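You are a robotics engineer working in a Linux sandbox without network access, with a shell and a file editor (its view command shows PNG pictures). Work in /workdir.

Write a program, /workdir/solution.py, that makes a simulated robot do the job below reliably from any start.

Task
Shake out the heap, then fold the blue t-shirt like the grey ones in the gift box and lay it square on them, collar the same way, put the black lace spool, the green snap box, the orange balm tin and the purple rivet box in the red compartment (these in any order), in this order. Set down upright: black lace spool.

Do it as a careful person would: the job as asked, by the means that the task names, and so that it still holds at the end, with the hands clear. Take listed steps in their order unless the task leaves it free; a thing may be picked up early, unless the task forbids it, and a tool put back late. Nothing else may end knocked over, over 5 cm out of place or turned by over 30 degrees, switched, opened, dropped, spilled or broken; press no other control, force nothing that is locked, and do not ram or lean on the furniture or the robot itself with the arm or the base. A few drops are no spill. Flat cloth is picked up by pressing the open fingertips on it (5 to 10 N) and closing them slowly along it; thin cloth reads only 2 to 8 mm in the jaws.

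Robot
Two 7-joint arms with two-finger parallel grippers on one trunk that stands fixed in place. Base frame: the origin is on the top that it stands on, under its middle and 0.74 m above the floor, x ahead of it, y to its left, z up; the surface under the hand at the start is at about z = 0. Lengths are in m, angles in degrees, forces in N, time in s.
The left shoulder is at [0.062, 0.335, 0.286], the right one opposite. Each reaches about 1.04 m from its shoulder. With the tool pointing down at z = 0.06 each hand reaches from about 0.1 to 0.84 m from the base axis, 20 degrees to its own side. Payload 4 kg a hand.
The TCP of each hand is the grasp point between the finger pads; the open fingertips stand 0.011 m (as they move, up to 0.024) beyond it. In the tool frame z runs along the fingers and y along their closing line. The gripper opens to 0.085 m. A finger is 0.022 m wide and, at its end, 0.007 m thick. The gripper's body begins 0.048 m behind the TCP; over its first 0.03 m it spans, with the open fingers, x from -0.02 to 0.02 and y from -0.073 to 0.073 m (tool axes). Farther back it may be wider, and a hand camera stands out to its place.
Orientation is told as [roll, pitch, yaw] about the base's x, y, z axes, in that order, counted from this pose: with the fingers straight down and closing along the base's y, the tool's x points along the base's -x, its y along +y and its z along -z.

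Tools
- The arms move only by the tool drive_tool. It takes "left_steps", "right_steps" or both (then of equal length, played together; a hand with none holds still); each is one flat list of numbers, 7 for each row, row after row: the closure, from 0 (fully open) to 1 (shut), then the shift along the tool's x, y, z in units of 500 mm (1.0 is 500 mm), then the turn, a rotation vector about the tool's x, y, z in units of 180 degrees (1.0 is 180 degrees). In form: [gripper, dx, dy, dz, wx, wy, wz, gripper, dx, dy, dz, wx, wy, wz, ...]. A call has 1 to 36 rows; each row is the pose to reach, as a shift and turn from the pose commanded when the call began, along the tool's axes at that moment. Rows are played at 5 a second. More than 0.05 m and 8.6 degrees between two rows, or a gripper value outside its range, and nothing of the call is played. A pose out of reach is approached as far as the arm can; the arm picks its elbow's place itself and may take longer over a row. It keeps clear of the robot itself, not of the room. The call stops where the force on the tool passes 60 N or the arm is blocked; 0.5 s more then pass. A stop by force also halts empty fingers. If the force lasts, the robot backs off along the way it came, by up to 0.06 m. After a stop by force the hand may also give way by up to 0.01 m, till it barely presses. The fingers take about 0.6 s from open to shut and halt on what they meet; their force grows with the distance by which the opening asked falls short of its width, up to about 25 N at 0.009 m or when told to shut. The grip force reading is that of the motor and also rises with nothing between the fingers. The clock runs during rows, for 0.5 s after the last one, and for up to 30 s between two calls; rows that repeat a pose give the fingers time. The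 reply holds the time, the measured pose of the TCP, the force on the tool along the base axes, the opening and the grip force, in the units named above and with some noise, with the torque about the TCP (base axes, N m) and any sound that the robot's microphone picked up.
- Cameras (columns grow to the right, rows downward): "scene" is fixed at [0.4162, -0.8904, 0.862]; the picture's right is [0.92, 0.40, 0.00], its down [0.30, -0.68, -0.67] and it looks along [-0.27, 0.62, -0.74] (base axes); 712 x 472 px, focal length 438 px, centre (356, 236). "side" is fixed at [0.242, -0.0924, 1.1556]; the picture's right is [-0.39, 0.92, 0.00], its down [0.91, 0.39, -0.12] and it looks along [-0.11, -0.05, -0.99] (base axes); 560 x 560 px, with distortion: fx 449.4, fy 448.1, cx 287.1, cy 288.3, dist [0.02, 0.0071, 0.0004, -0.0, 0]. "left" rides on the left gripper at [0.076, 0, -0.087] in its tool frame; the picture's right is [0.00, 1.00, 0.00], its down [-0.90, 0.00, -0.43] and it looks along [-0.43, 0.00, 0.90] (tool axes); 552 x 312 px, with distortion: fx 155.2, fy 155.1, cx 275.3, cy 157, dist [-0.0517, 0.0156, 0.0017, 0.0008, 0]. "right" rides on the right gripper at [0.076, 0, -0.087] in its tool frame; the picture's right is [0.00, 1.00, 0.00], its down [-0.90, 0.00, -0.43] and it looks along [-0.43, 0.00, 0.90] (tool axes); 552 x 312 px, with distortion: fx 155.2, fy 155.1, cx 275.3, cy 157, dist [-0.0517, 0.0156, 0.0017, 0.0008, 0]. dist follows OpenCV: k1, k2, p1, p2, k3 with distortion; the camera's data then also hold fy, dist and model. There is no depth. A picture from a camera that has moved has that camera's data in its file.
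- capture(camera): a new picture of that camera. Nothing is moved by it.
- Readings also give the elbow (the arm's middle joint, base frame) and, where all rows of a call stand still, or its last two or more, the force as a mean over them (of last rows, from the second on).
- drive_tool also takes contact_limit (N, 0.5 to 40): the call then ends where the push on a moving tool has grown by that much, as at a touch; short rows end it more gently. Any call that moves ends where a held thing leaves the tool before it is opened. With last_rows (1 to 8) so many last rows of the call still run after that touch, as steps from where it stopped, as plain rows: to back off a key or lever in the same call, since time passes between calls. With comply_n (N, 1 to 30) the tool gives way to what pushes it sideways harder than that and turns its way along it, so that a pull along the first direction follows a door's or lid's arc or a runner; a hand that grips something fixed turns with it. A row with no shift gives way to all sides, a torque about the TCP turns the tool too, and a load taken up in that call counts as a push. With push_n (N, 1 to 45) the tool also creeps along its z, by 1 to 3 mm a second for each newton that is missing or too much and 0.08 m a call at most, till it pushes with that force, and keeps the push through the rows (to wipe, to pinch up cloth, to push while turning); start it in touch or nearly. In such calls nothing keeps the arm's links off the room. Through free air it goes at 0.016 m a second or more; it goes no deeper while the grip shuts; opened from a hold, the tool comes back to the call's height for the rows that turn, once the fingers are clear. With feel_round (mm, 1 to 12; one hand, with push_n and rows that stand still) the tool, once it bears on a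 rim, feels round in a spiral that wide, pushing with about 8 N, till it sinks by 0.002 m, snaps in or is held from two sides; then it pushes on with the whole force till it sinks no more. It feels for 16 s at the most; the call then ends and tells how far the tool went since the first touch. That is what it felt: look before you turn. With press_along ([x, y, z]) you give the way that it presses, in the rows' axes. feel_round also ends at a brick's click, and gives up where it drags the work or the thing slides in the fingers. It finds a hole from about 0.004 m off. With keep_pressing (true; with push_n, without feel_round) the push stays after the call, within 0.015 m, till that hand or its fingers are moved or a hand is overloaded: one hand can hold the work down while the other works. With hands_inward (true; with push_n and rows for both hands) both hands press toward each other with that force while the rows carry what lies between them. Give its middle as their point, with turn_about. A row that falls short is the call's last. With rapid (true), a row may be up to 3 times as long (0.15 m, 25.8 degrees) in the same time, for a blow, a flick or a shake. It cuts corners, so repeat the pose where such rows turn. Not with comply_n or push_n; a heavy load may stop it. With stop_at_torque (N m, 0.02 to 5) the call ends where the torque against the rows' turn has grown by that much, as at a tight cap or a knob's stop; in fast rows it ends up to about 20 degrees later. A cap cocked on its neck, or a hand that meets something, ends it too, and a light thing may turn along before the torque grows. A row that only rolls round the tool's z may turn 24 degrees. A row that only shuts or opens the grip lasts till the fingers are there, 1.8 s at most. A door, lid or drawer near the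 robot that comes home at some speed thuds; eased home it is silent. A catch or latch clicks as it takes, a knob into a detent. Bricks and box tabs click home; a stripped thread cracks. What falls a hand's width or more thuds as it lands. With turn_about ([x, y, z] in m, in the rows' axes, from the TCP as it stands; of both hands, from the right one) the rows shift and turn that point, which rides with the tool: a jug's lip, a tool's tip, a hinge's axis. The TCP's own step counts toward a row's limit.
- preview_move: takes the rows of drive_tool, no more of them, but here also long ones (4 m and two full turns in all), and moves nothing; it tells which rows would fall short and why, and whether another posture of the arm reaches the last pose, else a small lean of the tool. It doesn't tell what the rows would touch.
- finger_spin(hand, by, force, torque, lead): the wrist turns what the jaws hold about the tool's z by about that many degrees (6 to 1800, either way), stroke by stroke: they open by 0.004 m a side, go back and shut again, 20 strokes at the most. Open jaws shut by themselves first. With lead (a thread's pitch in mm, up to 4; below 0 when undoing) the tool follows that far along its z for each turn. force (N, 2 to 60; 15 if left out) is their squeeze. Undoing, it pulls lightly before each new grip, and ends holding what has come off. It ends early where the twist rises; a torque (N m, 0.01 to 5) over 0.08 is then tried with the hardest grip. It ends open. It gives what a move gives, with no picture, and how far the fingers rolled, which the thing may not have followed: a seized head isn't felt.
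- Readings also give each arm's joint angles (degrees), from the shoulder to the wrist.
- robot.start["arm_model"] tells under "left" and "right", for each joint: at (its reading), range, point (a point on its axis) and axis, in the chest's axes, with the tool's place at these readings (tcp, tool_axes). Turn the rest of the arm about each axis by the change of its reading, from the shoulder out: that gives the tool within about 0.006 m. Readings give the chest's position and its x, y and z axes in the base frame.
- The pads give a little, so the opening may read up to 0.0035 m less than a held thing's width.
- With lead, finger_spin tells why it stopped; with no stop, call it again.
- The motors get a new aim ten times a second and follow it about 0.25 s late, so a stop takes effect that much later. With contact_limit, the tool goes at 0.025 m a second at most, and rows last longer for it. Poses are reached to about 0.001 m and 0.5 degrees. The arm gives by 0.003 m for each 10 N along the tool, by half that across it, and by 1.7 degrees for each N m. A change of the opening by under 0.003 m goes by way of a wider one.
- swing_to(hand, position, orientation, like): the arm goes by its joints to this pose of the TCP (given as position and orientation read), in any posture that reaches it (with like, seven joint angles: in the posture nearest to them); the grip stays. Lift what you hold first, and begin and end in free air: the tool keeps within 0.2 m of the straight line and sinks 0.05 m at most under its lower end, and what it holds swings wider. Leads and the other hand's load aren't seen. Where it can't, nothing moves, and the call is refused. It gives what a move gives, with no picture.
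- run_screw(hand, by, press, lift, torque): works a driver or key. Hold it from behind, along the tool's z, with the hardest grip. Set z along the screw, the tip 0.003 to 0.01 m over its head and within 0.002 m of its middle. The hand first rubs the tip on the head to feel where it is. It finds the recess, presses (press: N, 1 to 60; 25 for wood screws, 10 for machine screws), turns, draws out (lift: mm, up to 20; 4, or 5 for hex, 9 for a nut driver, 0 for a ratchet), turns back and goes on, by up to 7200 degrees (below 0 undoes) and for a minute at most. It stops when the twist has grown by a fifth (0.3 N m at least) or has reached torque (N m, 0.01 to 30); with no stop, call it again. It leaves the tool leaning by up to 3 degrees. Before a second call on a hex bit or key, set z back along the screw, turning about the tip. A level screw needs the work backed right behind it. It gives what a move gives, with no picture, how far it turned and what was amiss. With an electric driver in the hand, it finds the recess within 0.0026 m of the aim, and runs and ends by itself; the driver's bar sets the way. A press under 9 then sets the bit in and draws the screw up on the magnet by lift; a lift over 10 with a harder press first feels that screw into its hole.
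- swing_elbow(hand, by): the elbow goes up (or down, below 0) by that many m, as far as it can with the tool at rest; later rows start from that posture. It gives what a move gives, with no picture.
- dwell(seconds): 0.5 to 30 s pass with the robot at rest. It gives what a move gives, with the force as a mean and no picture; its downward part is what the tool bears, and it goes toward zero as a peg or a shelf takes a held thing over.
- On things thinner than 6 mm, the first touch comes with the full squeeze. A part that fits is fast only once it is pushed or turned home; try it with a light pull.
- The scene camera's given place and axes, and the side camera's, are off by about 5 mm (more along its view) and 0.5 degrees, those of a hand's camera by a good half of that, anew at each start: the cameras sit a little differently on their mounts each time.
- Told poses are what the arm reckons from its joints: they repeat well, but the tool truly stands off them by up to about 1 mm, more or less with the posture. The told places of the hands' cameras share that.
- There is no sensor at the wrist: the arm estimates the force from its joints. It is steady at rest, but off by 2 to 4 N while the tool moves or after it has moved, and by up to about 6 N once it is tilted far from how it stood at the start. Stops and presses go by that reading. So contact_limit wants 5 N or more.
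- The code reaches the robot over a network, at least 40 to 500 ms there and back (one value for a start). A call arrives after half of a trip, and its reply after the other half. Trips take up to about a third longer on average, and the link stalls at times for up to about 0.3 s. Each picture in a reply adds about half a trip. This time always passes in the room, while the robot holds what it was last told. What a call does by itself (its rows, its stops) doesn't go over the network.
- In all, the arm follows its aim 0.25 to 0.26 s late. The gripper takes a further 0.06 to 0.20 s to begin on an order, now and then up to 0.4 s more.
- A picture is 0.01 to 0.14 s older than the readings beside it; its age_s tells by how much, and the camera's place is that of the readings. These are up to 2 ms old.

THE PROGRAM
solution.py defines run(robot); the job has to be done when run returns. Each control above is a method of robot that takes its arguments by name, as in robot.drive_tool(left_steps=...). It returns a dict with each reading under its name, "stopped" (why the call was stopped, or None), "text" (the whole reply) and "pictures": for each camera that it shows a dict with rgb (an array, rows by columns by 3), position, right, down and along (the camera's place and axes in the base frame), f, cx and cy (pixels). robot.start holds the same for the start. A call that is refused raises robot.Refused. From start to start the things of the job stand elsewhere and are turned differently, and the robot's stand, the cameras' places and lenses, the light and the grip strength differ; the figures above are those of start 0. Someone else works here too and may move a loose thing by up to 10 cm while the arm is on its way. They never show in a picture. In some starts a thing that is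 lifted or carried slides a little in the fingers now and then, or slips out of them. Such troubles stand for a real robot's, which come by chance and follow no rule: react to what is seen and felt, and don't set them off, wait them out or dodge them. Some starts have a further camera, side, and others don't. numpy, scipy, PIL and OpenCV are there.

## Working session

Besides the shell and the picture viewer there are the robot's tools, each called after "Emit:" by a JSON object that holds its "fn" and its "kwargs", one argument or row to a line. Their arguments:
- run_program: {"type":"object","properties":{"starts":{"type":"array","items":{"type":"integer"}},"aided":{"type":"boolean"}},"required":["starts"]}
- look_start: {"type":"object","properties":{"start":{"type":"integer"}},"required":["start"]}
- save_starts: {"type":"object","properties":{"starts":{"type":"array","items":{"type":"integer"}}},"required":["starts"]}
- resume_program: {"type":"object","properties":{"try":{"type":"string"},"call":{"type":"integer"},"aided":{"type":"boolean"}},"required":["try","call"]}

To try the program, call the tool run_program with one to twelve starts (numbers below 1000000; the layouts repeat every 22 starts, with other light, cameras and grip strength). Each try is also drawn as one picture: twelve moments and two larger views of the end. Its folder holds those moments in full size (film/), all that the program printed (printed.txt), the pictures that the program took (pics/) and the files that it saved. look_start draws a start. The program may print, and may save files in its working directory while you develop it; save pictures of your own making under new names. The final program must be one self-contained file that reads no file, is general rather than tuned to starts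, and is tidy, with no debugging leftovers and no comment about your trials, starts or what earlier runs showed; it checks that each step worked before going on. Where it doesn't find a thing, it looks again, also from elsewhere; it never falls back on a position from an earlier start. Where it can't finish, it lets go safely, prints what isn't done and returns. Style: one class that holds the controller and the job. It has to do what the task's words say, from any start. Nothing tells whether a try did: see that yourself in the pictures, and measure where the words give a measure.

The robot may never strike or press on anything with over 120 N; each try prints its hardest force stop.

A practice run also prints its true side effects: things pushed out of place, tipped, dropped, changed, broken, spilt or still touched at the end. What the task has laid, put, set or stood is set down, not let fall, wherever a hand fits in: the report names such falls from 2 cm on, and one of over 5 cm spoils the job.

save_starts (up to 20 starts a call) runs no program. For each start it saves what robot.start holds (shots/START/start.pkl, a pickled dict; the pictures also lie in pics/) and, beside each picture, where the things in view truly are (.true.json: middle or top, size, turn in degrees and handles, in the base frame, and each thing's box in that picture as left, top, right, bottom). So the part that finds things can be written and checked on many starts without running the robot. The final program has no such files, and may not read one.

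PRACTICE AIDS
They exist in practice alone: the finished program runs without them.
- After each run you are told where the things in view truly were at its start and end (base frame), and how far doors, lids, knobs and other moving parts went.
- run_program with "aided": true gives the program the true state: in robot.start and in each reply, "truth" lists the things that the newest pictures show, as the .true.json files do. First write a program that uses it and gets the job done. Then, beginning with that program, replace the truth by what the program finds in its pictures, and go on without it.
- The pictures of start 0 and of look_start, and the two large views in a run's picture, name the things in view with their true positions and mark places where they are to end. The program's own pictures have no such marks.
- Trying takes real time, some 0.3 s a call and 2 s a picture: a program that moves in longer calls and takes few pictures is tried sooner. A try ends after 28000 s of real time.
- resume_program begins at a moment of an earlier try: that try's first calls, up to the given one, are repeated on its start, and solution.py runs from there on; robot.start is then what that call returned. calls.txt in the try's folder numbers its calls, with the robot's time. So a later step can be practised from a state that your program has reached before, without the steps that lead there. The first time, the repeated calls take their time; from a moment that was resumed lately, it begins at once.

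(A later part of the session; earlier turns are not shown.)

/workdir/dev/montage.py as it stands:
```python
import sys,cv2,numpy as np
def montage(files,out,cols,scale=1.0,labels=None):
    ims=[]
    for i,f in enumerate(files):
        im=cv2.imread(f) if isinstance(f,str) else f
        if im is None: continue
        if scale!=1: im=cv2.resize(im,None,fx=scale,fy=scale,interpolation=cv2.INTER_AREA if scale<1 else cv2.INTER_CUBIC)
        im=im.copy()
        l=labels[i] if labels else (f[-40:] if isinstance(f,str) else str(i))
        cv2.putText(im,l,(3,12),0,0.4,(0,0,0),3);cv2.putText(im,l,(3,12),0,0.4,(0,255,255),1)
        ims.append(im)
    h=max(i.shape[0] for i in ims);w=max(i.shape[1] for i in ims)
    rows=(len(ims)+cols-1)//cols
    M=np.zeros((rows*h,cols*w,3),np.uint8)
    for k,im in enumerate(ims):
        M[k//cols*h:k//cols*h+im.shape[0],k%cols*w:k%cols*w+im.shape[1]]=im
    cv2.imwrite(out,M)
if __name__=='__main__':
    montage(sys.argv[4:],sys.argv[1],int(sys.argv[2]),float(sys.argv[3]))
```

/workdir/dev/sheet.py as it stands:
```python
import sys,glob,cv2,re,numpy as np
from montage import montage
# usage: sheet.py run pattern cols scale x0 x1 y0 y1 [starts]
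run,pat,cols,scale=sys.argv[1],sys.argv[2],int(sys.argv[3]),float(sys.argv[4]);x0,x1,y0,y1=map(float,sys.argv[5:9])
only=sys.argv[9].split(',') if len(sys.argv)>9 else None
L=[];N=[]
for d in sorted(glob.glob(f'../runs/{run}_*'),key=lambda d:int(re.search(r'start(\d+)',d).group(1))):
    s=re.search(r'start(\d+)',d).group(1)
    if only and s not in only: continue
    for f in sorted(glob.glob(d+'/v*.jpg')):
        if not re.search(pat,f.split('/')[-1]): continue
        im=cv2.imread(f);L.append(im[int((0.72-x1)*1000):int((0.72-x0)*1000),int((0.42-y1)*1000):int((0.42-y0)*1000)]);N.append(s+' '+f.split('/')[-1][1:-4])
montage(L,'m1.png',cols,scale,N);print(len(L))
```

```bash
cd /workdir/dev; sed -n 360,538p core.py
```

```text
        if area(cut(PATTERN, direction(lie[3]), lie[4])) < area(PATTERN) / 2:
            origin = lie[:2] + turned(2 * lie[4] * direction(lie[3]), lie[2])
            lie = np.array([*origin, lie[2] + 2 * lie[3] + 180, 180 - lie[3], -lie[4]])
        return misfit(lie), lie

    best = min(map(refined, starts[:8]), key=lambda fit: fit[0])
    if expected is not None:
        familiar = refined(expected)
        if familiar[0] < best[0] + 0.04:
            return familiar
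    return best


def free_edges(mask, lie):
    """Spots just inside the shirt's edge where it lies in one layer: in the pattern, and on the table."""
    rim = outline(mask)
    edge = along_edges(PATTERN, 0.01)
    gap, nearest = cKDTree(rim).query(on_table(edge, lie))
    shift = rim[nearest] - on_table(edge, lie)
    cloth_places = on_table(CLOTH, lie)
    spots = []
    for point in edge:
        around = np.linalg.norm(edge - point, axis=1) < 0.035
        distance = np.linalg.norm(CLOTH - point, axis=1)
        spot = point + 0.018 * unit(CLOTH[distance < 0.03].mean(0) - point)
        covered = np.linalg.norm(cloth_places[distance > 0.055] - on_table(spot, lie), axis=1).min() < 0.022
        if gap[around].max() < 0.016 and not covered:
            spots.append((spot, on_table(spot, lie) + shift[around].mean(0)))
    return spots


def corner(mask, score):
    """A spot just inside the cloth at the place that scores highest."""
    places = MAP_XY[mask]
    tip = places[np.argmax(score(places))]
    return places[np.linalg.norm(places - tip, axis=1) < 0.033].mean(0)


def print_mask(view, mask, contrast):
    """Where the shirt is greener than its cloth."""
    green = tones(cv2.GaussianBlur(view, (0, 0), 1.5))[1]
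    return ndimage.binary_erosion(mask, iterations=3) & (green > np.median(green[mask]) + contrast)


def collar_offset(view, mask, frame):
    """How far the collar of the folded shirt is from its middle line, judged by the print below it."""
    shown = MAP_XY[largest_part(ndimage.binary_closing(print_mask(view, mask, 0.04), iterations=4))]
    if len(shown) * CELL ** 2 < 0.003:
        return math.inf
    middle, _, turn = cv2.minAreaRect(shown.astype(np.float32))
    return abs(local(middle + 0.07 * direction(near(turn, frame[2], 90)), frame)[1])


def face_up(view, mask, lie):
    """Whether the larger part of the shirt lies with its front up, judged by where the print shows."""
    shown = MAP_XY[ndimage.binary_opening(print_mask(view, mask, 0.06), iterations=2)]
    parts, vote = [part.astype(np.float32) for part in layers(lie)], 0.0
    for point, place in zip(PRINT, on_table(PRINT, lie)):
        seen = len(shown) and np.linalg.norm(shown - place, axis=1).min() < 0.035
        uncovered = sum(cv2.pointPolygonTest(part, place, False) > 0 for part in parts) < 2
        vote += np.sign(lie[4] - point @ direction(lie[3])) * (1.0 if seen else -0.5 * uncovered)
    return vote > 0


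def hem_corners(mask, lie):
    """Spots inside both hem corners, in the pattern and on the table, and how much of a corner is missing."""
    spots, missing, rim = [], 0.0, outline(mask)
    for spot in (HEM_SPOT, HEM_SPOT * [1, -1]):
        tip = spot + 0.018 * np.sign(spot)
        place = on_table(tip, lie)
        outward = unit(place - on_table(tip - 0.05 * np.sign(spot), lie))
        around = rim[np.linalg.norm(rim - place, axis=1) < 0.1]
        others = on_table(CLOTH[np.linalg.norm(CLOTH - tip, axis=1) > 0.13], lie)
        if not len(around) or np.linalg.norm(others - on_table(spot, lie), axis=1).min() < 0.025:
            return None, math.inf
        seen = around[np.argmax(around @ outward - 0.3 * np.linalg.norm(around - place, axis=1))]
        missing = max(missing, np.linalg.norm(seen - place))
        to_edge = on_table(spot - [0.006, 0], lie) - on_table(spot, lie)
        spots.append((spot, corner(mask, lambda p: -np.linalg.norm(p - seen, axis=1)) + to_edge))
    return spots, missing


def crease_between(a, b):
    """The crease, as (normal, offset), that forms when the shirt hangs from two points of the pattern."""
    normal = bearing(b - a) + 90
    if area(cut(PATTERN, direction(normal), a @ direction(normal))) < area(PATTERN) / 2:
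        normal += 180
    return normal, a @ direction(normal)


def good_pairs(spots, lie):
    """Pairs of spots from which the shirt would hang well open, the best first."""
    pairs = []
    for (a, place_a), (b, place_b) in itertools.combinations(spots, 2):
        if np.linalg.norm(b - a) < 0.2 or np.linalg.norm(place_b - place_a) < 0.17:
            continue
        normal, offset = crease_between(a, b)
        along = unit(b - a)
        flap = area(cut(PATTERN, -direction(normal), -offset))
        wings = [area(cut(PATTERN, along, a @ along)), area(cut(PATTERN, -along, -b @ along))]
        loss = (flap + 0.7 * max(wings) + 0.3 * min(wings)) / area(PATTERN)
        loss += sum(0.08 for p in (a, b) if abs(p @ direction(lie[3]) - lie[4]) < 0.025)
        if loss < 0.33:
            pairs.append((loss, ((a, place_a), (b, place_b))))
    return [pair for _, pair in sorted(pairs, key=lambda entry: entry[0])[:40:5]]


def extent(points, axis, at, band=0.004):
    """Where a shape begins and ends along one axis, at a value of the other coordinate."""
    line = points[np.abs(points[:, 1 - axis] - at) < band, axis]
    return (line.min(), line.max()) if len(line) else (0.0, 0.0)


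def middle_line(mask, lie):
    """The frame of the flat shirt, through its neck and the middle of its hem, and how far its shoulders are off."""
    cloth = local(MAP_XY[mask], lie)
    across = np.arange(-0.12, 0.121, 0.004)
    seen = np.array([extent(cloth, 0, v, 0.002)[1] for v in across])
    gaps = {shift: seen - np.interp(np.abs(across - shift), PATTERN[:4, 1], PATTERN[:4, 0])
            for shift in np.arange(-0.03, 0.031, 0.002)}
    shift = min(gaps, key=lambda s: np.std(gaps[s] - np.polyval(np.polyfit(across, gaps[s], 1), across)))
    neck = placed([PATTERN[0, 0] + np.median(gaps[shift]), shift], lie)
    turn = near(bearing(neck - placed([-0.18, np.mean(extent(cloth, 1, -0.18, 0.02))], lie)), FLAT[2])
    return np.array([*(neck - PATTERN[0, 0] * direction(turn)), turn, *FLAT[3:]]), np.std(gaps[shift])


def squared(mask, turn):
    """The rectangle that a shape fills, turned by about this much: its frame, its size and how far the shape juts out."""
    places = MAP_XY[mask]

    def bounds(angle):
        ranked, rim = np.sort(turned(places, -angle), axis=0), len(places) // 25 + 1
        return np.array([ranked[:rim].mean(0), ranked[-rim:].mean(0)])

    turn = min(turn + np.arange(-20, 20.1, 0.5), key=lambda angle: np.ptp(bounds(angle), axis=0) @ [1, 2])
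    frame = np.array([*turned(bounds(turn).mean(0), turn), turn])
    size = np.ptp(bounds(turn), axis=0) / 0.96
    return frame, size, (np.abs(local(places, frame)) - size / 2).max()


def find_compartment(picture):
    """The middle of the red compartment, the bearing of its short side, and its size; None if it is not in view."""
    red = ndimage.binary_opening(coloured(mosaic([picture], 0.004), "red") & inside(MAP_XY, TABLE))
    red &= largest_part(ndimage.binary_dilation(red, iterations=14))
    if red.sum() * CELL ** 2 < 0.002:
        return None
    middle, size, turn = cv2.minAreaRect(MAP_XY[red].astype(np.float32))
    return np.array([*middle, near(turn + 90 * (size[0] > size[1]), 0, 180)]), np.sort(size)


def find_pile(picture, box):
    """The frame and the size of the top grey shirt, whose collar is at the compartment; its rim lies in shadow."""
    view = mosaic([picture], PILE_HEIGHT)
    blue, _, light = tones(cv2.GaussianBlur(view, (0, 0), 1.0))
    in_box = local(MAP_XY, box)
    core = inside(in_box, (-0.26, -0.11, -0.07, 0.07))
    grey = (blue > np.median(blue[core]) - 0.1) & (light > np.median(light[core]) - 0.5)
    grey = ndimage.binary_fill_holes((grey | core) & inside(in_box, (-0.325, -0.045, -0.122, 0.122)))
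    frame, size, _ = squared(largest_part(ndimage.binary_opening(grey, iterations=4)), box[2])
    return frame, 1.05 * size


def coloured(rgb, name):
    """Where a picture has the colour that a name begins with."""
    blue, green, light = tones(rgb)
    red = -blue / 2 - green
    black = (light < -1.55) & (blue < -0.05) & (green > -0.3) & (red > 0)
    return {"purple": (green < -0.15) & (blue > -0.25) & (light > -2.0),
            "orange": (blue < -0.38) & (green > 0.18 * blue) & (light > -1.6) & ((red > 0.48) | (green < 0) & (light > -0.5)),
            "green": (green > 0.13) & (blue > -0.4) & (light > -2.0),
            "red": (blue < -0.6) & (green < -0.3),
            "slate": (np.abs(blue - 0.05) < 0.2) & (np.abs(light + 1.0) < 0.55) & (np.abs(green) < 0.1),
            "blue": (blue > 0.16) & (green > -0.15) & (green < 0.04) & (light > -1.3),
            "white": (blue > -0.25) & (light > -0.55) & (np.abs(green) < 0.08),
            "pale": (blue > -0.58) & (light > -0.8),
            "dark": black | (light < -0.85) & (blue < -0.07) & (green > -0.15) & (green < 0.02),
            "black": black}[name.split()[0]]
```

```bash
cd /workdir/dev; sed -n 1,350p job.py
```

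```text
    # ------------------------------------------------------------------ looking

    def look_from(self, xy, z, heading=0.0):
        """A picture from the right hand, with its camera about over a place."""
        xy = np.asarray(xy) - 0.076 * direction(heading)
        if abs(xy[1] - self.aim["right"][1]) > 0.4:
            self.move({"right": self.reach("right", (0.44, -0.3), 0.22, 0.0)}, grip=0.0)
            self.untwist("right")
        poses = self.pinch_poses({"right": (xy, heading)}, (0,), 0.0, z)[1]
        self.move(poses or {"right": self.reach("right", xy, z, heading)}, grip=0.0)
        return self.picture("right")

    def overview(self, z):
        """Raise both hands over the free part of the table and take a plan view."""
        self.travel({"left": self.reach("left", (0.44, 0.02), 0.4, 0.0),
                     "right": self.reach("right", (0.34, -0.27), 0.42, 0.0)}, grip=0.0)
        for hand in HANDS:
            self.untwist(hand)
        return mosaic([self.picture(h) for h in HANDS], z)

    def survey(self, z=0.004):
        """A plan view of the table and the shirt in it."""
        view = self.overview(z)
        for place in LOOKOUTS:
            mask = shirt_mask(view, self.tray)
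            if mask.sum() * CELL ** 2 > 0.004:
                return view, mask
            self.move({"left": self.rest("left")})
            view = mosaic([self.look_from(np.add(place, (0.1, 0)), 0.3)], z)
        raise Trouble("the blue t-shirt is not to be seen")

    def find_box(self, pile_in_view):
        """Measure the red compartment, and the pile of grey shirts behind it unless that is covered."""
        for place in [(0.24, -0.57) if self.box is None else self.box[:2] - (0.04, 0), *LOOKOUTS[::-1]]:
            for _ in range(3):
                picture = self.look_from(place, 0.34)
                found = find_compartment(picture)
                if found is None:
                    break
                box, self.box_size = found
                place = box[:2] - (0.04, 0)
                if np.linalg.norm(picture["position"][:2] - place) < 0.05:
                    if pile_in_view:
                        self.box, (self.pile, self.pile_size) = box, find_pile(picture, box)
                    self.box_is_at(box)
                    self.note('BOX', self.box, self.box_size, self.pile, self.pile_size)
                    return
        raise Trouble("the red compartment is not to be seen")

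    def box_is_at(self, box):
        """Note a new place of the compartment; the pile goes with it, and the free room changes."""
        self.pile = np.array([*placed(local(self.pile[:2], self.box), box), self.pile[2] + box[2] - self.box[2]])
        self.box = box
        self.room = CELL * ndimage.distance_transform_edt(~(self.tray | hull_mask(self.box_walls())))

    def box_walls(self):
        """Points along the walls of the gift box and of its compartment."""
        compartment = RECTANGLE * (self.box_size + 0.004)
        whole = compartment.copy()
        whole[1:3, 0] = 2 * local(self.pile[:2], self.box)[0] + compartment[0, 0]
        return placed(np.vstack([along_edges(whole, 0.005), along_edges(compartment, 0.005)]), self.box)

    def look_around(self):
        """Bring the arms into their working posture and find the tray and the gift box."""
        self.swing("left", self.reach("left", (0.44, 0.1), 0.4, 0.0))
        self.swing("right", self.reach("right", (0.35, -0.27), 0.42, 0.0))
        self.tray = tray_mask(self.overview(0.008))
        self.note('TRAY', MAP_XY[self.tray].min(0), MAP_XY[self.tray].max(0))
        self.find_box(True)
        self.home = self.box

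    # ------------------------------------------------------------------ taking hold of cloth

    def rest(self, hand):
        return self.reach(hand, (0.42, {"left": 0.33, "right": -0.5}[hand]), 0.4, 0.0)

    def grasps(self, hand, xy, heading, turns, closure, z):
        """Poses with both fingertips level at a place, as (cost, pose); the more upright, the cheaper."""
        choices = []
        for turn, lean in itertools.product(turns, range(-35, 36, 5)):
            p = by_tips(pose(xy, z, heading + turn, lean * direction(heading + turn)), closure)
            if abs(p[3] - self.azimuth(hand, xy)) < 160 and self.at_ease(hand, p):
                choices.append((abs(near(turn, 0, 180)) / 3 + abs(turn) / 90 + abs(lean) + lean ** 2 / 100, p))
        return choices

    def tilts(self, hand, tips, way, best, least, away=(0.0, 0.0)):
        """Poses for the fingertips, tilted along a way by as near to the best angle as the arm allows, with costs."""
        choices = []
        for tilt, aside in itertools.product(range(best, least - 1, -5), range(-30, 31, 10)):
            p = by_tips(tilted(tilted(tips, aside * turned(way, 90)), tilt * way))
            if self.at_ease(hand, p) and self.at_ease(hand, p + pose(away, 0.02, 0)):
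                choices.append((best - tilt + abs(aside) / 2 + aside ** 2 / 40, p))
        return choices

    def pinch_poses(self, spots, turns=range(-90, 91, 15), closure=0.55, z=0.0):
        """The best poses for pinching at spots given as (place, heading) for each hand: (cost, poses)."""
        return self.easiest({h: self.grasps(h, *spot, turns, closure, z) for h, spot in spots.items()})

    def pinch(self, poses, closure=0.55, sweep=(0.0, 0.0), thickness=0.004):
        """Press the open fingertips on the cloth and close them along it; tell whether every hand has cloth."""
        self.travel({h: raised(p, 0.1) for h, p in poses.items()}, grip=closure)
        self.move({h: raised(p, thickness + 0.02) for h, p in poses.items()})
        if any(np.linalg.norm(self.aim[h][:2] - p[:2]) > 0.01 or self.aim[h][2] > p[2] + 0.05 for h, p in poses.items()):
            self.note('NOT THERE')
            return False
        self.move({h: raised(p, thickness) for h, p in poses.items()}, step=0.01)
        self.play({h: [(self.aim[h] + share * pose(sweep, 0, 0), closure + share * (1 - closure))
                       for share in (0, 0, 0, 0.25, 0.5, 0.75, 1, 1)] for h in poses}, push_n=7)
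        self.note('pinched', [self.width(h) for h in poses])
        return self.holds(poses)

    def pinch_edge(self, poses, inward, bite, thickness):
        """Pinch with one finger this far inside an edge and the other beside the cloth; the poses are on the edge."""
        opening, way = bite + 0.009, direction(inward)
        tilt = math.degrees((thickness - 0.004) / 2 / opening)
        shift = bite - opening / 2 - tip_length(1.0) * math.radians(tilt)
        return self.pinch({h: tilted(p + pose(shift * way, 0, 0), tilt * way) for h, p in poses.items()},
                          closure_for(opening), opening / 2 * way, thickness)

    def holds(self, hands):
        return all(0.0008 < self.width(h) < 0.025 for h in hands)

    def shake(self, hands, depth):
        self.play({h: [(raised(self.aim[h], -dz), 1.0) for dz in (depth, depth, 0, 0) * 2] for h in hands}, rapid=True)

    def release(self, hands, closure=0.4, away=(0.0, 0.0), rise=0.09):
        """Open the fingers, draw them off the cloth and raise them."""
        way = [(0, 0), (0, 0), (0.3, 0.002), (0.65, 0.005), (1, 0.012), (1, rise)]
        self.move({h: [self.aim[h] + pose(share * np.asarray(away), dz, 0) for share, dz in way] for h in hands}, grip=closure)

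    def put_down(self):
        """Lower whatever cloth the hands still hold on the free part of the table, and let go."""
        shut = [h for h in HANDS if self.grip[h] == 1]
        holding = [h for h in shut if self.holds([h])]
        if len(holding) == 1 and (self.aim[holding[0]][2] > 0.2 or self.aim[holding[0]][1] < -0.45):
            hand = holding[0]
            ways = {h: [raised(self.aim[h], max(0.3 - self.aim[h][2], 0)), self.rest(h), self.rest(h)] for h in HANDS}
            ways[hand][1:] = [self.reach(hand, (0.48, y), z, self.aim[hand][3]) for y, z in ((-0.2, 0.45), (0.15, 0.05))]
            self.move(ways)
        elif holding:
            self.move({h: self.reach(h, self.aim[h][:2], min(0.05, self.aim[h][2]), self.aim[h][3], self.aim[h][4:])
                       for h in holding})
        if shut:
            self.release(shut)

    @contextlib.contextmanager
    def carefully(self):
        """Try a step; if it fails, say why and set down whatever is held."""
        try:
            yield
        except (Trouble, self.robot.Refused) as reason:
            self.note('TROUBLE', reason)
            print(f"A step failed: {reason}")
            if self.grip["right"] == 1 and self.width("right") > 0.025:
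                self.move({"right": raised(self.aim["right"], -self.aim["right"][2])}, contact_limit=8)
            self.put_down()

    # ------------------------------------------------------------------ shaking out

    def pair(self, middle, z, turn, span, headings):
        """Both hands level, this far apart, the left one at the bearing turn from the right one."""
        return self.reach_both({h: (middle + SIDE[h] * span / 2 * direction(turn), z, headings[h]) for h in HANDS})

    def pair_now(self):
        left, right = self.aim["left"][:2], self.aim["right"][:2]
        return (left + right) / 2, near(bearing(left - right), 90), np.linalg.norm(left - right)

    def move_pair(self, stages, **options):
        return self.move({h: [stage[h] for stage in stages] for h in HANDS}, **options)

    def trail(self, spot, closing):
        """Lift the shirt by one spot, shake it and draw it out along the table; give its far end."""
        poses = self.pinch_poses({"right": (spot, self.heading_for("right", spot, closing))})[1]
        if poses is None:
            return None
        self.move({"left": self.rest("left")})
        if not self.pinch(poses):
            return None
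        top = self.reach("right", (0.46, -0.02), 0.66, -20.0, 45 * direction(38))
        self.move({"right": [raised(self.aim["right"], 0.06),
                             self.reach("right", self.aim["right"][:2], 0.22, self.aim["right"][3]), top]})
        if self.holds(["right"]):
            self.shake(["right"], 0.12)
        if not self.holds(["right"]):
            return None
        self.move({"right": [self.reach("right", (0.5, 0.1), 0.62, -20.0, 50 * direction(45)),
                             self.reach("right", (0.52, -0.5), 0.1, -90.0),
                             self.reach("right", (0.52, -0.68), 0.045, -90.0)],
                   "left": [self.rest("left"), *[self.reach("left", (0.43, y), 0.38, 0.0) for y in (0.0, -0.12)]]})
        view = mosaic([self.picture("left")], 0.005)
        mask = shirt_mask(view, self.tray) & (self.room > 0.03)
        if not (mask.any() and self.holds(["right"])):
            return None
        held = self.aim["right"][:2]
        end = corner(mask, lambda p: np.linalg.norm(p - held, axis=1))
        self.show("trail", view, mask, [end, held])
        self.note("length", np.linalg.norm(end - held))
        return end

    def spread(self, headings, turn, widest, length, start, end):
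        """Lift the shirt held in both hands, stretch and shake it, and draw it flat from start to end."""
        middle, turn_now, span = self.pair_now()
        span = min(span, widest) - 0.02
        before = {h: self.aim[h][3] for h in HANDS}
        above, top = np.array([0.43, -0.05]), np.clip(length + 0.09, 0.48, 0.54)
        stages = []
        for rise, share in ((0.1, 0), (0.4, 0), (0.7, 0.1), (0.9, 0.25), (1, 0.5), (1, 0.75), (1, 1)):
            stages.append(self.pair(middle + rise * (above - middle), 0.03 + rise * (top - 0.03),
                                    turn_now + share * (turn - turn_now), span,
                                    {h: before[h] + share * (headings[h] - before[h]) for h in HANDS}))
        if self.move_pair(stages) or not self.holds(HANDS):
            return False
        apart = pose((widest + 0.02 - span) / 2 * direction(turn), 0, 0)
        taut = self.move({h: self.aim[h] + SIDE[h] * apart for h in HANDS}, contact_limit=6)
        span = self.pair_now()[2] - 0.012
        self.note('span', span, widest, bool(taut))
        self.move_pair([self.pair(above, top, turn, span, headings)])
        self.shake(HANDS, 0.07)
        if not self.holds(HANDS):
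            return False
        way = [(0.3, top), (0, length + 0.025), (0.2, length - 0.05), (0.55, 0.55 * length), (0.92, 0.07), (1, 0.034)]
        stages = [self.pair(start + share * (end - start), z, turn, span, headings) for share, z in way]
        if self.move_pair(stages[:1]) or self.move_pair(stages[1:]) or not self.holds(HANDS):
            return False
        self.release(HANDS, away=0.02 * unit(end - start))
        return True

    def spread_by_ends(self, mask, away, tries):
        """Find two far-apart ends of the crumpled shirt and spread it between them."""
        spot = corner(mask, lambda p: p @ direction(away) - (at(self.room, p) < 0.04))
        closing = bearing(spot - MAP_XY[mask].mean(0)) + 90
        for left_over in reversed(range(tries)):
            spot, closing = self.trail(spot, closing), 0.0
            if spot is None:
                return
            if np.linalg.norm(spot - self.aim["right"][:2]) > 0.44 or not left_over:
                break
            self.release(["right"])
        poses = self.pinch_poses({"left": (spot, -90.0)})[1]
        if poses and self.pinch(poses):
            self.spread(dict.fromkeys(HANDS, -90.0), 90.0, 0.54, 0.35, np.array([0.2, -0.1]), np.array([0.59, -0.1]))

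    def plan_spread(self, picks, lie, turn_over):
        """How to spread the shirt by two spots, each given in the pattern and on the table.

        Gives the poses for the pinch, the arguments of spread and the way the shirt will lie; None if out of reach.
        """
        if at(self.room, [place for _, place in picks]).min() < 0.028:
            return None
        plans = []
        for right, left in (picks, picks[::-1]):
            a, b = right[0], left[0]
            normal, offset = crease_between(a, b)
            span, line = np.linalg.norm(b - a), near(bearing(left[1] - right[1]), 90)
            by_hem = max(a[0], b[0]) < HEM_SPOT[0] + 0.02
            if span < 0.37:
                end = placed(HEM_SPOT * [1, 0], FLAT) if by_hem or span > 0.31 else np.array([0.49, 0.23])
                start, drawn, turn = np.array([min(0.575 - span / 2, 0.47), -0.435]), 90.0, 0.0
                cloth = on_table(CLOTH, np.array([*-turned((a + b) / 2, drawn - normal), drawn - normal, normal, offset]))
                while end[1] > 0.11 and at(self.tray, cloth + end + (-0.02, 0.02)).any():
                    end = end - (0, 0.02)
            else:
                start, end, drawn, turn = np.array([0.2, -0.1]), np.array([0.6, -0.1]), 0.0, 90.0
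            turns_over = abs(near(bearing(b - a) + drawn - normal - turn, 0)) > 90
            wanted, headings = {}, {}
            for hand, (point, place) in zip(HANDS, (left, right)):
                grain = near(bearing(on_table(point + 0.001 * (b - a), lie) - on_table(point, lie)), line)
                easy = (self.azimuth(hand, place) + self.azimuth(hand, (start + end) / 2) + grain - turn) / 2
                wanted[hand] = place, near(grain, easy, 180)
                headings[hand] = wanted[hand][1] + turn - grain
            cost, poses = self.pinch_poses(wanted) if abs(line - 85) < 125 else (0, None)
            if poses:
                length = offset - (PATTERN @ direction(normal)).min()
                result = np.array([*(end - turned((a + b) / 2, drawn - normal)), drawn - normal, normal, offset + by_hem])
                cost += abs(turn - line) / 10 + (500 if by_hem else 30) * (turns_over != turn_over)
                plans.append((cost, poses, (headings, turn, span, length, start, end), result))
        return min(plans, key=lambda plan: plan[0])[1:] if plans else None

    def open_out(self):
        """Shake the shirt out and spread it until it lies flat, face down, ready to be folded."""
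        expected, misses, rejected = None, 0, 0
        for attempt in range(self.attempts):
            view, mask = self.survey()
            openness = mask.sum() * CELL ** 2 / area(PATTERN)
            pairs, lie, turn_over = [], FLAT, False
            if openness > 0.35:
                misfit, lie = fit_lie(mask, expected)
                front_up = face_up(view, mask, lie)
                hem, missing = hem_corners(mask, lie)
                self.note('STATE', attempt, 'misfit', misfit, 'open', openness, 'up', front_up, 'missing', missing, lie)
                in_place = abs(near(lie[2] - FLAT[2], 0)) < 10 and np.linalg.norm(lie[:2] - FLAT[:2]) < 0.045
                if in_place and openness > 0.89 and missing < 0.035 and not front_up:
                    frame, shoulders_off = middle_line(mask, lie)
                    self.note('MIDDLE', frame, shoulders_off)
                    if shoulders_off < 0.005:
                        self.show('flat', view, mask, [], layers(frame))
                        return mask, frame
                rejected += in_place and not front_up
                turn_over = front_up or in_place and rejected % 2 == 0
                if misfit < 0.23:
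                    pairs = [hem] * int(missing < 0.07) + good_pairs(free_edges(mask, lie), lie)
            plan = next(filter(None, (self.plan_spread(picks, lie, turn_over) for picks in pairs[misses // 2:])), None)
            self.show('state', view, mask, [p[:2] for p in plan[0].values()] if plan else [], layers(lie))
            expected = None
            if not plan:
                away = bearing((0.4, 0.05) - MAP_XY[mask].mean(0)) + (0, 50, -50)[attempt % 3]
                self.spread_by_ends(mask, away, 2 if openness < 0.35 else 1)
            elif self.pinch(plan[0]) and self.spread(*plan[1]):
                expected = plan[2]
            misses = misses + 1 if plan and expected is None else 0
            self.put_down()
        raise Trouble("the shirt could not be spread flat")

    # ------------------------------------------------------------------ folding

    def fold(self, edges, inward, thickness, bite):
        """Lay an edge over a crease. It is taken at one or two entries of (place, distance from the crease)."""
        way, plans, turns = direction(inward), [], (-180, 0, 180)
        for hands in (HANDS, HANDS[::-1]) if len(edges) == 2 else (["right"],):
            spots, distances = {}, {}
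            for hand in sorted(hands):
                place, distance = edges[hands.index(hand)]
                heading = self.heading_for(hand, place, inward)
                while distance > bite and not self.grasps(hand, place, heading, turns, 0.55, 0.0):
                    place, distance = place + 0.005 * way, distance - 0.005
                spots[hand], distances[hand] = (place, heading), distance
            cost, poses = self.pinch_poses(spots, turns)
            plans.append((cost - 1000 * sum(distances.values()), poses, spots, distances))
        _, poses, spots, distances = min(plans, key=lambda plan: plan[0])
        if poses is None:
            self.note('NO FOLD POSES', edges)
            return
        goals = {h: pose(spots[h][0] + (2 * distances[h] - bite) * way, 0.012 + 2 * thickness, p[3]) for h, p in poses.items()}
        ends = self.easiest({h: self.tilts(h, goal, -way, FOLD_TILT, -45, 0.03 * way) for h, goal in goals.items()})[1]
        if len(poses) == 1:
            self.move({"left": self.rest("left")})
        if ends and self.pinch_edge(poses, inward, bite, thickness):
            arcs = {h: [raised(self.aim[h] + (1 - math.cos(t)) / 2 * (ends[h] - self.aim[h]),
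                               0.75 * (distances[h] - bite + 0.005) * math.sin(t)) for t in np.linspace(0, math.pi, 13)[1:]]
                    for h in poses}
            if not self.move(arcs, step=0.03):
                self.release(poses, 0.77, 0.03 * way)
        self.put_down()

    def fold_side(self, mask, frame, side):
        """Fold one side in by hem and shoulder, further at the hem; then lay its sleeve across the back."""
        def crease(u):
            return self.pile_size[1] / 2 - NARROWER - TAPER * (SHOULDER[0] - u)
```

```bash
cd /workdir/dev; sed -n 351,690p job.py; cat devtools.py e9.py mk.sh sm.sh sq.sh
```

```text
        for _ in range(4):
            cloth = local(MAP_XY[mask], frame) * [1, side]
            along = np.arange(extent(cloth, 0, 0.07, 0.02)[0] + 0.022, 0.2, 0.004)
            beyond = np.array([extent(cloth, 1, u)[1] for u in along]) - crease(along)
            body, flap = np.percentile(beyond[along < 0], 70), SHOULDER[1] - crease(SHOULDER[0])
            self.note('SIDE', side, (1000 * beyond[::6]).astype(int))
            tip = np.argmax(ndimage.uniform_filter1d(beyond, 5) - (along < -0.02))
            if body > 0.032:
                hem, shoulder = beyond[:3].min(), min(flap, np.interp(SHOULDER[0], along, beyond))
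                picks, way = [(u, out, out) for u, out in ((along[0], hem), (SHOULDER[0], shoulder)) if out > 0.032], (0, -1)
            elif beyond[tip] > max(body, 0) + 0.014:
                out = max(beyond[tip], body + BITE + 0.004)
                distance = min(out + flap - 0.008, (out + SLEEVE_TIP[1] - 0.012 - crease(along[tip])) / 2)
                picks, way = [(along[tip], out, distance)], ((SLEEVE_TIP[0] - along[tip]) / 2, -2 * distance)
            else:
                picks = []
            if not picks:
                break
            edges = [(placed([u, side * (crease(u) + out)], frame), distance) for u, out, distance in picks]
            self.fold(edges, frame[2] + side * bearing(way), 0.004, BITE)
            view, mask = self.survey(0.006)
            self.show('side', view, mask, [e[0] for e in edges], [placed([(u, s * crease(u)) for u, s in ((-0.255, 1), (0.22, 1), (0.22, -1), (-0.255, -1))], frame)])
        return mask

    def fold_in_half(self, mask, frame):
        """Lay the hem just short of the shoulders; a little askew, as the halves splay the other way when lifted."""
        for _ in range(3):
            cloth = local(MAP_XY[mask], frame)
            hem, collar = cloth[:, 0].min(), cloth[:, 0].max()
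            if collar - hem < 0.38:
                break
            edges = []
            for side, short, border in zip((-1, 1), (0.009, 0.013), extent(cloth, 1, hem + 0.03, 0.01)):
                u = extent(cloth, 0, border - side * 0.015, 0.008)[0]
                edges.append((placed([u, border - side * 0.017], frame), (collar - short - u) / 2))
            self.fold(edges, frame[2] + ASKEW, 0.008, BITE + 0.003)
            view, mask = self.survey(0.014)
            self.show('half', view, mask, [e[0] for e in edges])
        return mask

    def fold_shirt(self):
        """Shake the shirt out, fold both sides in and then fold it in half; give its outline."""
        mask, frame = self.open_out()
        for side in (1, -1):
            mask = self.fold_side(mask, frame, side)
        return self.fold_in_half(mask, frame)

    # ------------------------------------------------------------------ laying on the pile

    def slide_box(self, goal, pile_in_view):
        """Take the gift box by its front wall and slide it along the table until its compartment is at the goal."""
        self.move({"left": self.rest("left")})
        for _ in range(4):
            self.find_box(pile_in_view)
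            if np.linalg.norm(self.box[:2] - goal[:2]) < 0.02 and abs(self.box[2] - goal[2]) < 6:
                return
            grasp, end = (by_tips(pose(placed([self.box_size[0] / 2 + 0.002, 0], box), 0.011, box[2] - 90))
                          for box in (self.box, goal))
            self.move({"right": [raised(grasp, 0.12), raised(grasp, 0.028)]}, grip=0.55)
            if not self.move({"right": grasp}, contact_limit=10):
                self.jaws(["right"], 0.8, 1.0)
                if self.holds(["right"]) and not self.move({"right": end}, step=0.015):
                    self.box_is_at(goal)
            self.snap('scene')
            self.let_go(0.025)
        raise Trouble("the gift box could not be slid along the table")

    def carry_to_pile(self, mask, bite, all_layers):
        """Take the folded shirt by its fold in both hands and lay it face up on the pile; tell whether it got there."""
        frame, size, _ = squared(mask, FLAT[2])
        cloth, span, length, turn = local(MAP_XY[mask], frame), size[1] - 0.044, size[0] - bite, frame[2] + 180

        def tips(hand, middle, z, turn):
            outward = SIDE[hand] * direction(turn + 90)
            return pose(middle + span / 2 * outward, z, turn - 90, -{"left": 27, "right": 13}[hand] * outward)

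        def station(middle, z, turn, tilt):
            return self.easiest({h: self.tilts(h, tips(h, middle, z, turn), direction(turn), tilt, -40) for h in HANDS}, 0.03)[1]

        edges = {h: placed([extent(cloth, 0, -SIDE[h] * span / 2, 0.008)[0], 0], frame) for h in HANDS}
        stages = [station(edges["left"] + shift * direction(frame[2]), z, turn, 0) for shift, z in ((0.045, 0.08), (0.12, 0.23))]
        lifted, end = edges["left"] + 0.14 * direction(frame[2]), bite - size[0] / 2 - 0.011
        start = placed([end + length + 0.03, 0], self.pile)
        stages += [station(lifted + share * (start - lifted), length + 0.075, turn + share * (self.pile[2] - turn), round(20 * share))
                   for share in np.linspace(0, 1, 6)]
        stages += [station(placed([end + u, 0], self.pile), PILE_HEIGHT + z, self.pile[2], tilt) for u, z, tilt in (
            (length - 0.03, length - 0.04, 20), (0.5 * length, 0.5 * length, 20), (0.03, 0.045, 20), (0, 0.02, 20))]
        self.note('CARRY', [s and [np.round(p[4:]).tolist() for p in s.values()] for s in stages])
        poses = {h: by_tips(tips(h, edges[h], 0.004, turn), 0.55) for h in HANDS}
        if not all(stages) or not self.pinch_edge(poses, frame[2], bite, 0.014):
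            return False
        if all_layers and min(map(self.width, HANDS)) < 0.0056:
            return False
        for part in (stages[:3], stages[3:8]):
            if self.move_pair(part, step=0.03) or not self.holds(HANDS):
                return False
            self.snap('scene')
        self.move_pair(stages[8:], step=0.02)
        self.snap('scene')
        self.release(HANDS, 0.65, -0.012 * direction(self.pile[2]), 0.055)
        self.move({"left": [raised(stages[-3]["left"], 0.04), self.reach("left", (0.36, -0.2), 0.25, -60.0), self.rest("left")]})
        return True

    def untidiness(self, mask, turn):
        """How far the outline of the folded shirt is from that of the grey ones; up to 1 is neat."""
        _, size, jut = squared(mask, turn)
        return max(*np.abs(size - self.pile_size) / 0.024, jut / 0.015)

    def judge_pile(self):
        """How far the shirt on the pile is from neat and square on it; up to 1 is neat."""
        view = mosaic([self.look_from(placed([0.04, 0], self.pile), 0.3)], PILE_HEIGHT + 0.018)
        mask = ndimage.binary_fill_holes(largest_part(ndimage.binary_opening(coloured(view, "blue"))))
        if not mask.any():
            return math.inf
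        frame, size, jut = squared(mask, self.pile[2])
        edges_off = np.abs(local(placed(RECTANGLE * size, frame), self.pile) - RECTANGLE * self.pile_size).max()
        self.show('pile', view, mask, [], [placed(RECTANGLE * self.pile_size, self.pile)])
        self.snap('scene')
        self.note('PILE', local(frame[:2], self.pile), frame[2] - self.pile[2], size, jut, 'edges', edges_off, 'collar', collar_offset(view, mask, frame))
        return max(self.untidiness(mask, self.pile[2]), edges_off / 0.024, collar_offset(view, mask, frame) / 0.024)

    def lay_on_pile(self, mask):
        """Lay the folded shirt on the pile; tell whether it got there."""
        for hand in HANDS:
            self.untwist(hand)
        for attempt in range(3):
            if self.carry_to_pile(mask, 0.033 + 0.005 * attempt, attempt == 0):
                return True
            self.put_down()
            mask = self.survey(0.014)[1]
            if self.untidiness(mask, FLAT[2]) > 1.5 or (self.room[mask] == 0).any():
                break
        return False

    def take_off_box(self):
        """Draw the shirt back on to the free part of the table, if any of it lies on the gift box."""
        for _ in range(3):
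            view = mosaic([self.look_from(self.box[:2], 0.34)], PILE_HEIGHT)
            cloth = ndimage.distance_transform_edt(coloured(view, "blue") & (self.room < 0.02))
            if cloth.max() * CELL < 0.008:
                return
            spot = cell_places(np.unravel_index(np.argmax(cloth), MAP_SHAPE))
            poses = self.pinch_poses({"right": (spot, 0.0)}, z=PILE_HEIGHT)[1]
            if poses:
                self.pinch(poses, thickness=0.012)
            self.put_down()

    def pack_shirt(self):
        """Shake out, fold and lay the shirt; begin again where the outcome is not neat. Give how neat it is.

        Both hands reach the pile only when the gift box is drawn forward; it is then slid back to its place.
        """
        for limit in self.limits:
            fault = math.inf
            with self.carefully():
                mask = self.fold_shirt()
                self.note('FOLDED', *squared(mask, FLAT[2]), self.untidiness(mask, FLAT[2]))
                if self.untidiness(mask, FLAT[2]) > limit + 0.3:
                    continue
                self.slide_box(BOX_AT_HAND, True)
                if self.lay_on_pile(mask):
                    fault = self.judge_pile()
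            self.note('NEAT', fault)
            if fault > limit:
                self.take_off_box()
            self.slide_box(self.home, False)
            if fault <= limit:
                return fault
        raise Trouble("the shirt could not be folded neatly")

    # ------------------------------------------------------------------ small things

    def floor_at(self, xy):
        if (np.abs(local(xy, self.pile)) < self.pile_size / 2).all():
            return PILE_HEIGHT + 0.015
        return 0.004 if at(self.room, xy) == 0 else 0.0

    def locate(self, name):
        """Look for a thing, first where it was last known to be and then from other places."""
        views = [(self.stands[name][:2], *view) for view in ((0.12, 0.22), (0.07, 0.13), (0.18, 0.2)) if name in self.stands]
        for (x, y), ahead, z in views + [(place, 0.12, 0.22) for place in LOOKOUTS]:
            picture = self.look_from((np.clip(x + ahead, 0.25, 0.64), min(y, 0.15)), z)
            for other in THINGS:
                stand = find_thing(picture, other, self.floor_at) if other == name or other not in self.stands else None
                if stand is not None:
                    self.stands[other] = stand
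                if other == name:
                    found = stand
            self.note('LOCATE', name, found)
            if found is not None:
                return found
        raise Trouble(f"the {name} is not to be seen")

    def obstacles(self, name):
        """Points on the walls of the box and round the other things."""
        others = [np.vstack([points[:, :2] for points, _ in solid(other, stand, 0.0)]).astype(np.float32)
                  for other, stand in self.stands.items() if other != name]
        return np.vstack([self.box_walls()] + [along_edges(cv2.convexHull(points)[:, 0], 0.005) for points in others])

    def grasp_for(self, name, stand):
        """How to take a thing: the pose, the opening, and by how much the hand is to tip it up."""
        place, floor, obstacles = stand[:2], self.floor_at(stand[:2]), self.obstacles(name)
        if name == SPOOL and stand[3]:
            heading = near(stand[2] + 180 if stand[3] == 90 else -90, self.azimuth("right", place))
            p = pose(place, floor + 0.023, heading, 50 * direction(heading))
            p[:3] -= 0.008 * tool_axes(p)[:, 2]
            in_the_way = inside(local(obstacles, [*place, heading]), (-0.13, 0.04, -0.08, 0.08)).any()
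            if abs(heading) < 140 and self.at_ease("right", p) and at(self.room, place) > 0.05 and not in_the_way:
                return p, 0.075, 90
        body = np.vstack([points[:, :2] for points, _ in solid(name, stand, floor)])
        headings = stand[2] % 90 + np.arange(-180, 180, 90) if "box" in name or stand[3] == 90 else range(-90, 91, 15)
        choices = []
        for heading in headings:
            along, across = np.abs(local(obstacles, [*place, heading])).T
            width = np.ptp(body @ direction(heading + 90))
            for spare in (0.075 - width, 0.016, 0.009):
                room = np.maximum(along - 0.011, across - (width + spare) / 2 - 0.008).min()
                penalty = abs(heading) / 2 + 20000 * max(0.004 - room, 0) - 1000 * spare
                choices += [(cost + penalty, p, width + spare)
                            for cost, p in self.grasps("right", place, heading, (0,), 0.5, floor + 0.011)]
        if not choices:
            raise Trouble(f"the {name} is out of reach")
        _, p, opening = min(choices, key=lambda choice: choice[0])
        p[:2] = place - 0.012 * tool_axes(p)[:2, 2]
        return p, opening, 0

    def take(self, name):
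        """Grip a thing, looking once more from close by; give by how much it is to be tipped, or None at a miss."""
        stand = self.stands[name]
        if name == SPOOL and stand[3] == 90 and at(self.room, stand[:2]) > 0.05:
            end_on = stand[:2] + 0.13 * direction(near(stand[2], bearing(FREE_PLACE + (0.05, 0) - stand[:2]), 180))
            seen = find_thing(self.look_from(end_on + (0.03, 0), 0.1), name, self.floor_at)
            stand = stand if seen is None else seen
        for _ in range(4):
            self.move({"right": raised(self.grasp_for(name, stand)[0], 0.07)}, grip=0.1)
            before, stand = stand, find_thing(self.picture("right"), name, self.floor_at)
            self.note('CLOSE', name, stand)
            if stand is None:
                return None
            stand[2] = near(stand[2], before[2], 180)
            self.stands[name] = stand
            if np.linalg.norm(stand[:2] - before[:2]) < 0.007 and stand[3] == before[3]:
                break
        grasp, opening, tip = self.grasp_for(name, stand)
        self.move({"right": raised(grasp, 0.045)}, grip=closure_for(opening))
        self.move({"right": grasp}, contact_limit=8)
        if self.aim["right"][2] < grasp[2] + 0.008:
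            self.jaws(["right"], closure_for(min(opening, 0.056)), 1.0)
            self.note('item width', self.width('right'))
            if 0.028 < self.width("right") < 0.053:
                return tip
        self.let_go(opening)
        return None

    def let_go(self, opening):
        self.jaws(["right"], *[closure_for(opening)] * 2)
        self.move({"right": raised(self.aim["right"], 0.09)})

    def set_down(self, goal):
        """Lower the thing in the hand until it stands; tell whether it got down to about the goal."""
        self.move({"right": raised(goal, 0.03)}, step=0.02)
        for limit in (6, 9):
            if self.aim["right"][2] > goal[2] + 0.006:
                self.move({"right": raised(goal, -0.006)}, contact_limit=limit)
        return self.aim["right"][2] < goal[2] + 0.02

    def carry(self, name, tip):
        """Take the thing in the hand low over the table to its place; a spool that is not yet upright, to a free one."""
        stand, grasp = self.stands[name], self.aim["right"]
        middle = solid(name, stand, self.floor_at(stand[:2]))[0][0].mean(0)
        held = tool_axes(grasp).T @ (middle - grasp[:3])
        lean = grasp[4:] @ direction(grasp[3]) - tip

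        def goal_at(place, heading):
            self.stands[name] = np.array([*place, stand[2] + heading - grasp[3], stand[3] - tip])
            p = pose(place, solid(name, self.stands[name], self.floor_at(place))[0][0].mean(0)[2], heading, lean * direction(heading))
            return p - [*tool_axes(p) @ held, 0, 0, 0]

        if name == SPOOL and stand[3] != tip:
            goal = goal_at(FREE_PLACE, -90.0 if tip else near(grasp[3] + 90 - stand[2], 0, 180))
        else:
            goal = goal_at(placed([0, SLOTS[name]], self.box), self.box[2])
        out = np.array([FREE_PLACE[0], min(grasp[1], 0.06)])
        blocked = cKDTree(self.obstacles(name)).query(np.linspace(middle[:2], out, 40)[1:])[0].min() < 0.04
        rise = 0.06 if blocked else 0.025
        before = pose((max(FREE_PLACE[0], goal[0]), goal[1]), goal[2] + 0.025, goal[3], goal[4:])
        way = [raised(grasp, rise), pose(out, grasp[2] + rise, grasp[3], grasp[4:]), before, raised(before, 0.02), raised(goal, 0.045)]
        if tip:
            way.insert(2, pose(FREE_PLACE, before[2] + 0.01, goal[3], goal[4:]))
        if self.move({"right": way}) or self.width("right") < 0.02 or not self.set_down(goal):
            if self.width("right") < 0.02:
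                self.stands[name][:2] = self.aim["right"][:2]
                self.move({"right": raised(self.aim["right"], 0.09)})
                return
            goal = goal_at(FREE_PLACE, goal[3])
            self.move({"right": [raised(self.aim["right"], 0.03), raised(before, 0.04), raised(goal, 0.05)]})
            self.set_down(goal)
        self.let_go(self.width("right") + 0.009)
        self.find_box(False)

    def in_compartment(self, name, stand, slack):
        across, along = local(stand[:2], self.box)
        return abs(across) < 0.022 and abs(along) < 0.11 and abs(along - SLOTS[name]) < slack and not (name == SPOOL and stand[3])

    def stow(self, name, slack):
        """Put a thing in the red compartment and see that it is there."""
        for _ in range(7):
            if self.in_compartment(name, self.locate(name), slack):
                return
            tip = self.take(name)
            if tip is not None:
                self.carry(name, tip)
        if not self.in_compartment(name, self.locate(name), math.inf):
            raise Trouble(f"the {name} could not be put in the compartment")

    def pack_things(self):
        """Put all things in the compartment, then see that each still stands there."""
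        self.move({"left": self.rest("left") + pose((0.08, 0), 0, 0)})
        for slack, name in itertools.product((0.012, math.inf), THINGS):
            self.done[name] = False
            with self.carefully():
                self.stow(name, slack)
                self.done[name] = True

    # ------------------------------------------------------------------ the whole job

    def work(self):
        with self.carefully():
            self.look_around()
            self.done[SHIRT] = self.pack_shirt() <= 1
            self.pack_things()
        with self.carefully():
            self.travel({h: self.rest(h) for h in HANDS}, grip=0.0)
        for name, done in self.done.items():
            if not done:
                print(f"Not done: the {name} is not packed as asked.")


import time, pickle
class Dev(Job):
    def __init__(self, robot):
        self.n = 0; self.t0 = time.time(); self.logf = open('log.txt', 'w'); self.k = 0; self.last_truth=None
        super().__init__(robot)
    def note(self, *a):
        print(*[np.round(x, 3).tolist() if isinstance(x, (np.ndarray, float, np.floating)) else x for x in a], file=self.logf, flush=True)
    def truth(self, name='blue t-shirt'):
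        for t in self.now.get('truth') or []:
            if t['name'] == name: return t
    def call(self, name, **a):
        try:
            r = super().call(name, **a)
        except self.robot.Refused as e:
            self.note('REFUSED', name, str(e)); raise
        self.n += 1
        if name == 'capture':
            t = self.truth()
            self.note(f'#{self.n} cap', a['camera'], *( (t.get('own_corners'), t.get('neck'), t.get('lies_open'), t.get('top_z')) if t else ()))
        elif name != 'preview_move':
            s = ''
            for h in HANDS:
                if h + '_steps' in a or a.get('hand') == h:
                    m = self.measured(h)
                    s += f" | {h[0]} {np.round(m[:3],4).tolist()} {[round(v) for v in m[3:]]} F{r[h+'_wrist_force']} w{r[h+'_gripper_width']} g{r[h+'_grip_force']} q{[round(v) for v in r[h+'_joint angles']]}".replace(', ', ' ')
            self.note(f"#{self.n} {name[:5]} t={r['time']:.1f}/{time.time()-self.t0:.0f}", s, ('STOP ' + r['stopped']) if r.get('stopped') else '')
            extra = [l for l in r['text'].split('\n') if l and not l.startswith(('time', 'left_', 'right_', 'chest', 'left joints allow', 'right joints allow', 'stopped in'))]
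            if extra: self.note('   TEXT', *extra)
        return r
    def snap(self, *cams):
        for c in cams: self.call('capture', camera=c)
    def show(self, name, view, mask=None, points=(), lines=()):
        im = cv2.resize(np.clip(view[..., ::-1], 0, 255).astype(np.uint8), None, fx=2, fy=2, interpolation=cv2.INTER_CUBIC)
        px = lambda p: ((np.asarray(p)[..., :2] - MAP_ORIGIN) / CELL * 2 + 0.5)[..., ::-1].round().astype(np.int32)
        if mask is not None:
            cs, _ = cv2.findContours(cv2.resize(mask.astype(np.uint8), None, fx=2, fy=2, interpolation=cv2.INTER_NEAREST), cv2.RETR_LIST, cv2.CHAIN_APPROX_NONE)
            cv2.drawContours(im, cs, -1, (255, 255, 255), 1)
        for l in lines: cv2.polylines(im, [px(l)], True, (0, 255, 0), 1)
        for i, p in enumerate(points): cv2.circle(im, tuple(int(v) for v in px(p)), 5, [(0, 0, 255), (0, 255, 255), (255, 0, 255), (0, 255, 0)][i % 4], -1)
        cv2.imwrite(f'v{self.n:03d}_{name}.jpg', im[::-1, ::-1])

def run(robot):
    import traceback
    j=Dev(robot); j.attempts=10; j.limits=(0.8,3.0)
    try: j.work()
    except Exception: j.note('ERROR',traceback.format_exc())
    j.look_from(j.box[:2]-(0.08,0),0.25); j.note('TRUTH',j.now.get('truth'))
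cd /workdir/dev; cat core.py job.py devtools.py $1 > ../solution.py; python3 -c "import ast;ast.parse(open('../solution.py').read())"; date
for d in $(ls -d ../runs/$1_* | sort -V); do echo "${d##*start}: $(grep -c '^STATE' $d/log.txt)st $(grep -hE '^(VARIANT|FOLDED|PILE|NEAT|NOT THERE|NO FOLD|REFUSED|TROUBLE|ERROR)' $d/log.txt | sed -E 's/FOLDED \[[^]]*\]/F/; s/VARIANT//' | tr -d ' ' | sed 's/0\././g' | tr '\n' ' ' | cut -c1-420)"; done
sed -E 's/ F\[[^]]*\]//g; s/ [gw][0-9.-]+//g; s/ t=[0-9./]+ //; s/0\.([0-9]{2})[0-9]*/.\1/g; s/drive//' | cut -c1-${1:-150}
```

```bash
cd /workdir/dev; sh sm.sh 011; python3 sheet.py 011 pile 4 1.1 0.16 0.5 -0.72 -0.4; cat ed.py
```

```text
46: 6st F[.23,.194].006.683 PILE[-.005,.004]-1.0[.238,.199].008edges.011collar.007 NEAT.509 
47: 3st F[.237,.208].011.76 PILE[-.001,.007]-2.0[.243,.211].008edges.012collar.011 NEAT.521 
48: 3st F[.234,.198].009.573 PILE[.003,.011]1.5[.235,.211].009edges.016collar.015 NEAT.669 
49: 3st F[.236,.195].007.632 PILE[-.002,-.0].0[.237,.21].007edges.002collar.004 NEAT.458 
50: 5st REFUSEDswing_toitfoundnowaythere;nothingmoved REFUSEDswing_toitfoundnowaythere;nothingmoved REFUSEDswing_toitfoundnowaythere;nothingmoved REFUSEDswing_toitfoundnowaythere;nothingmoved NOTTHERE REFUSEDswing_toitfoundnowaythere;nothingmoved NOTTHERE REFUSEDswing_toitfoundnowaythere;nothingmoved NOTTHERE REFUSEDswing_toitfoundnowaythere;nothingmoved F[.466,.185].0099.858 REFUSEDswing_toitfoundnowaythere;nothingmoved REF
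51: 18st TROUBLEtheshirtcouldnotbespreadflat NEATinf TROUBLEtheshirtcouldnotbespreadflat NEATinf TROUBLEtheshirtcouldnotbefoldedneatly 
52: 10st TROUBLEtheshirtcouldnotbespreadflat NEATinf F[.235,.209].009.621 PILE[.001,-.002]-.5[.25,.222].011edges.009collar.021 NEAT.885 
53: 9st F[.235,.184].009.99 PILE[.007,.008].0[.235,.189].01edges.018collar.006 NEAT.795 
54: 9st F[.233,.188].005.775 PILE[-.001,.009]5.5[.24,.199].009edges.025collar.015 NEAT1.037 F[.238,.201].008.518 PILE[-.006,.003]2.0[.235,.21].013edges.01collar.007 NEAT.835 
55: 7st F[.232,.212].006.429 PILE[-.0,-.0].5[.239,.22].009edges.007collar.028 NEAT1.167 F[.234,.208].005.363 PILE[-.002,-.004]-2.5[.243,.21].012edges.01collar.014 NEAT.767 
56: 8st F[.228,.217].007.45 PILE[.003,-.001]-1.0[.237,.242].012edges.021collar.035 NEAT1.457 F[.236,.205].011.72 PILE[-.001,.008]3.5[.242,.213].007edges.018collar.013 NEAT.747 
57: 3st F[.23,.205].006.399 PILE[-.001,.002]-1.0[.236,.218].011edges.009collar.014 NEAT.74 
13
class Ed:
    def __init__(s,f): s.f=f;s.s=open(f).read()
    def rep(s,a,b,n=1):
        assert s.s.count(a)==n,(s.s.count(a),a);s.s=s.s.replace(a,b);return s
    def cut(s,a,b,new=''):
        assert s.s.count(a)==1,(s.s.count(a),a);i=s.s.index(a);j=s.s.index(b,i) if b else len(s.s);s.s=s.s[:i]+new+s.s[j:];return s
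    def save(s): open(s.f,'w').write(s.s)
```

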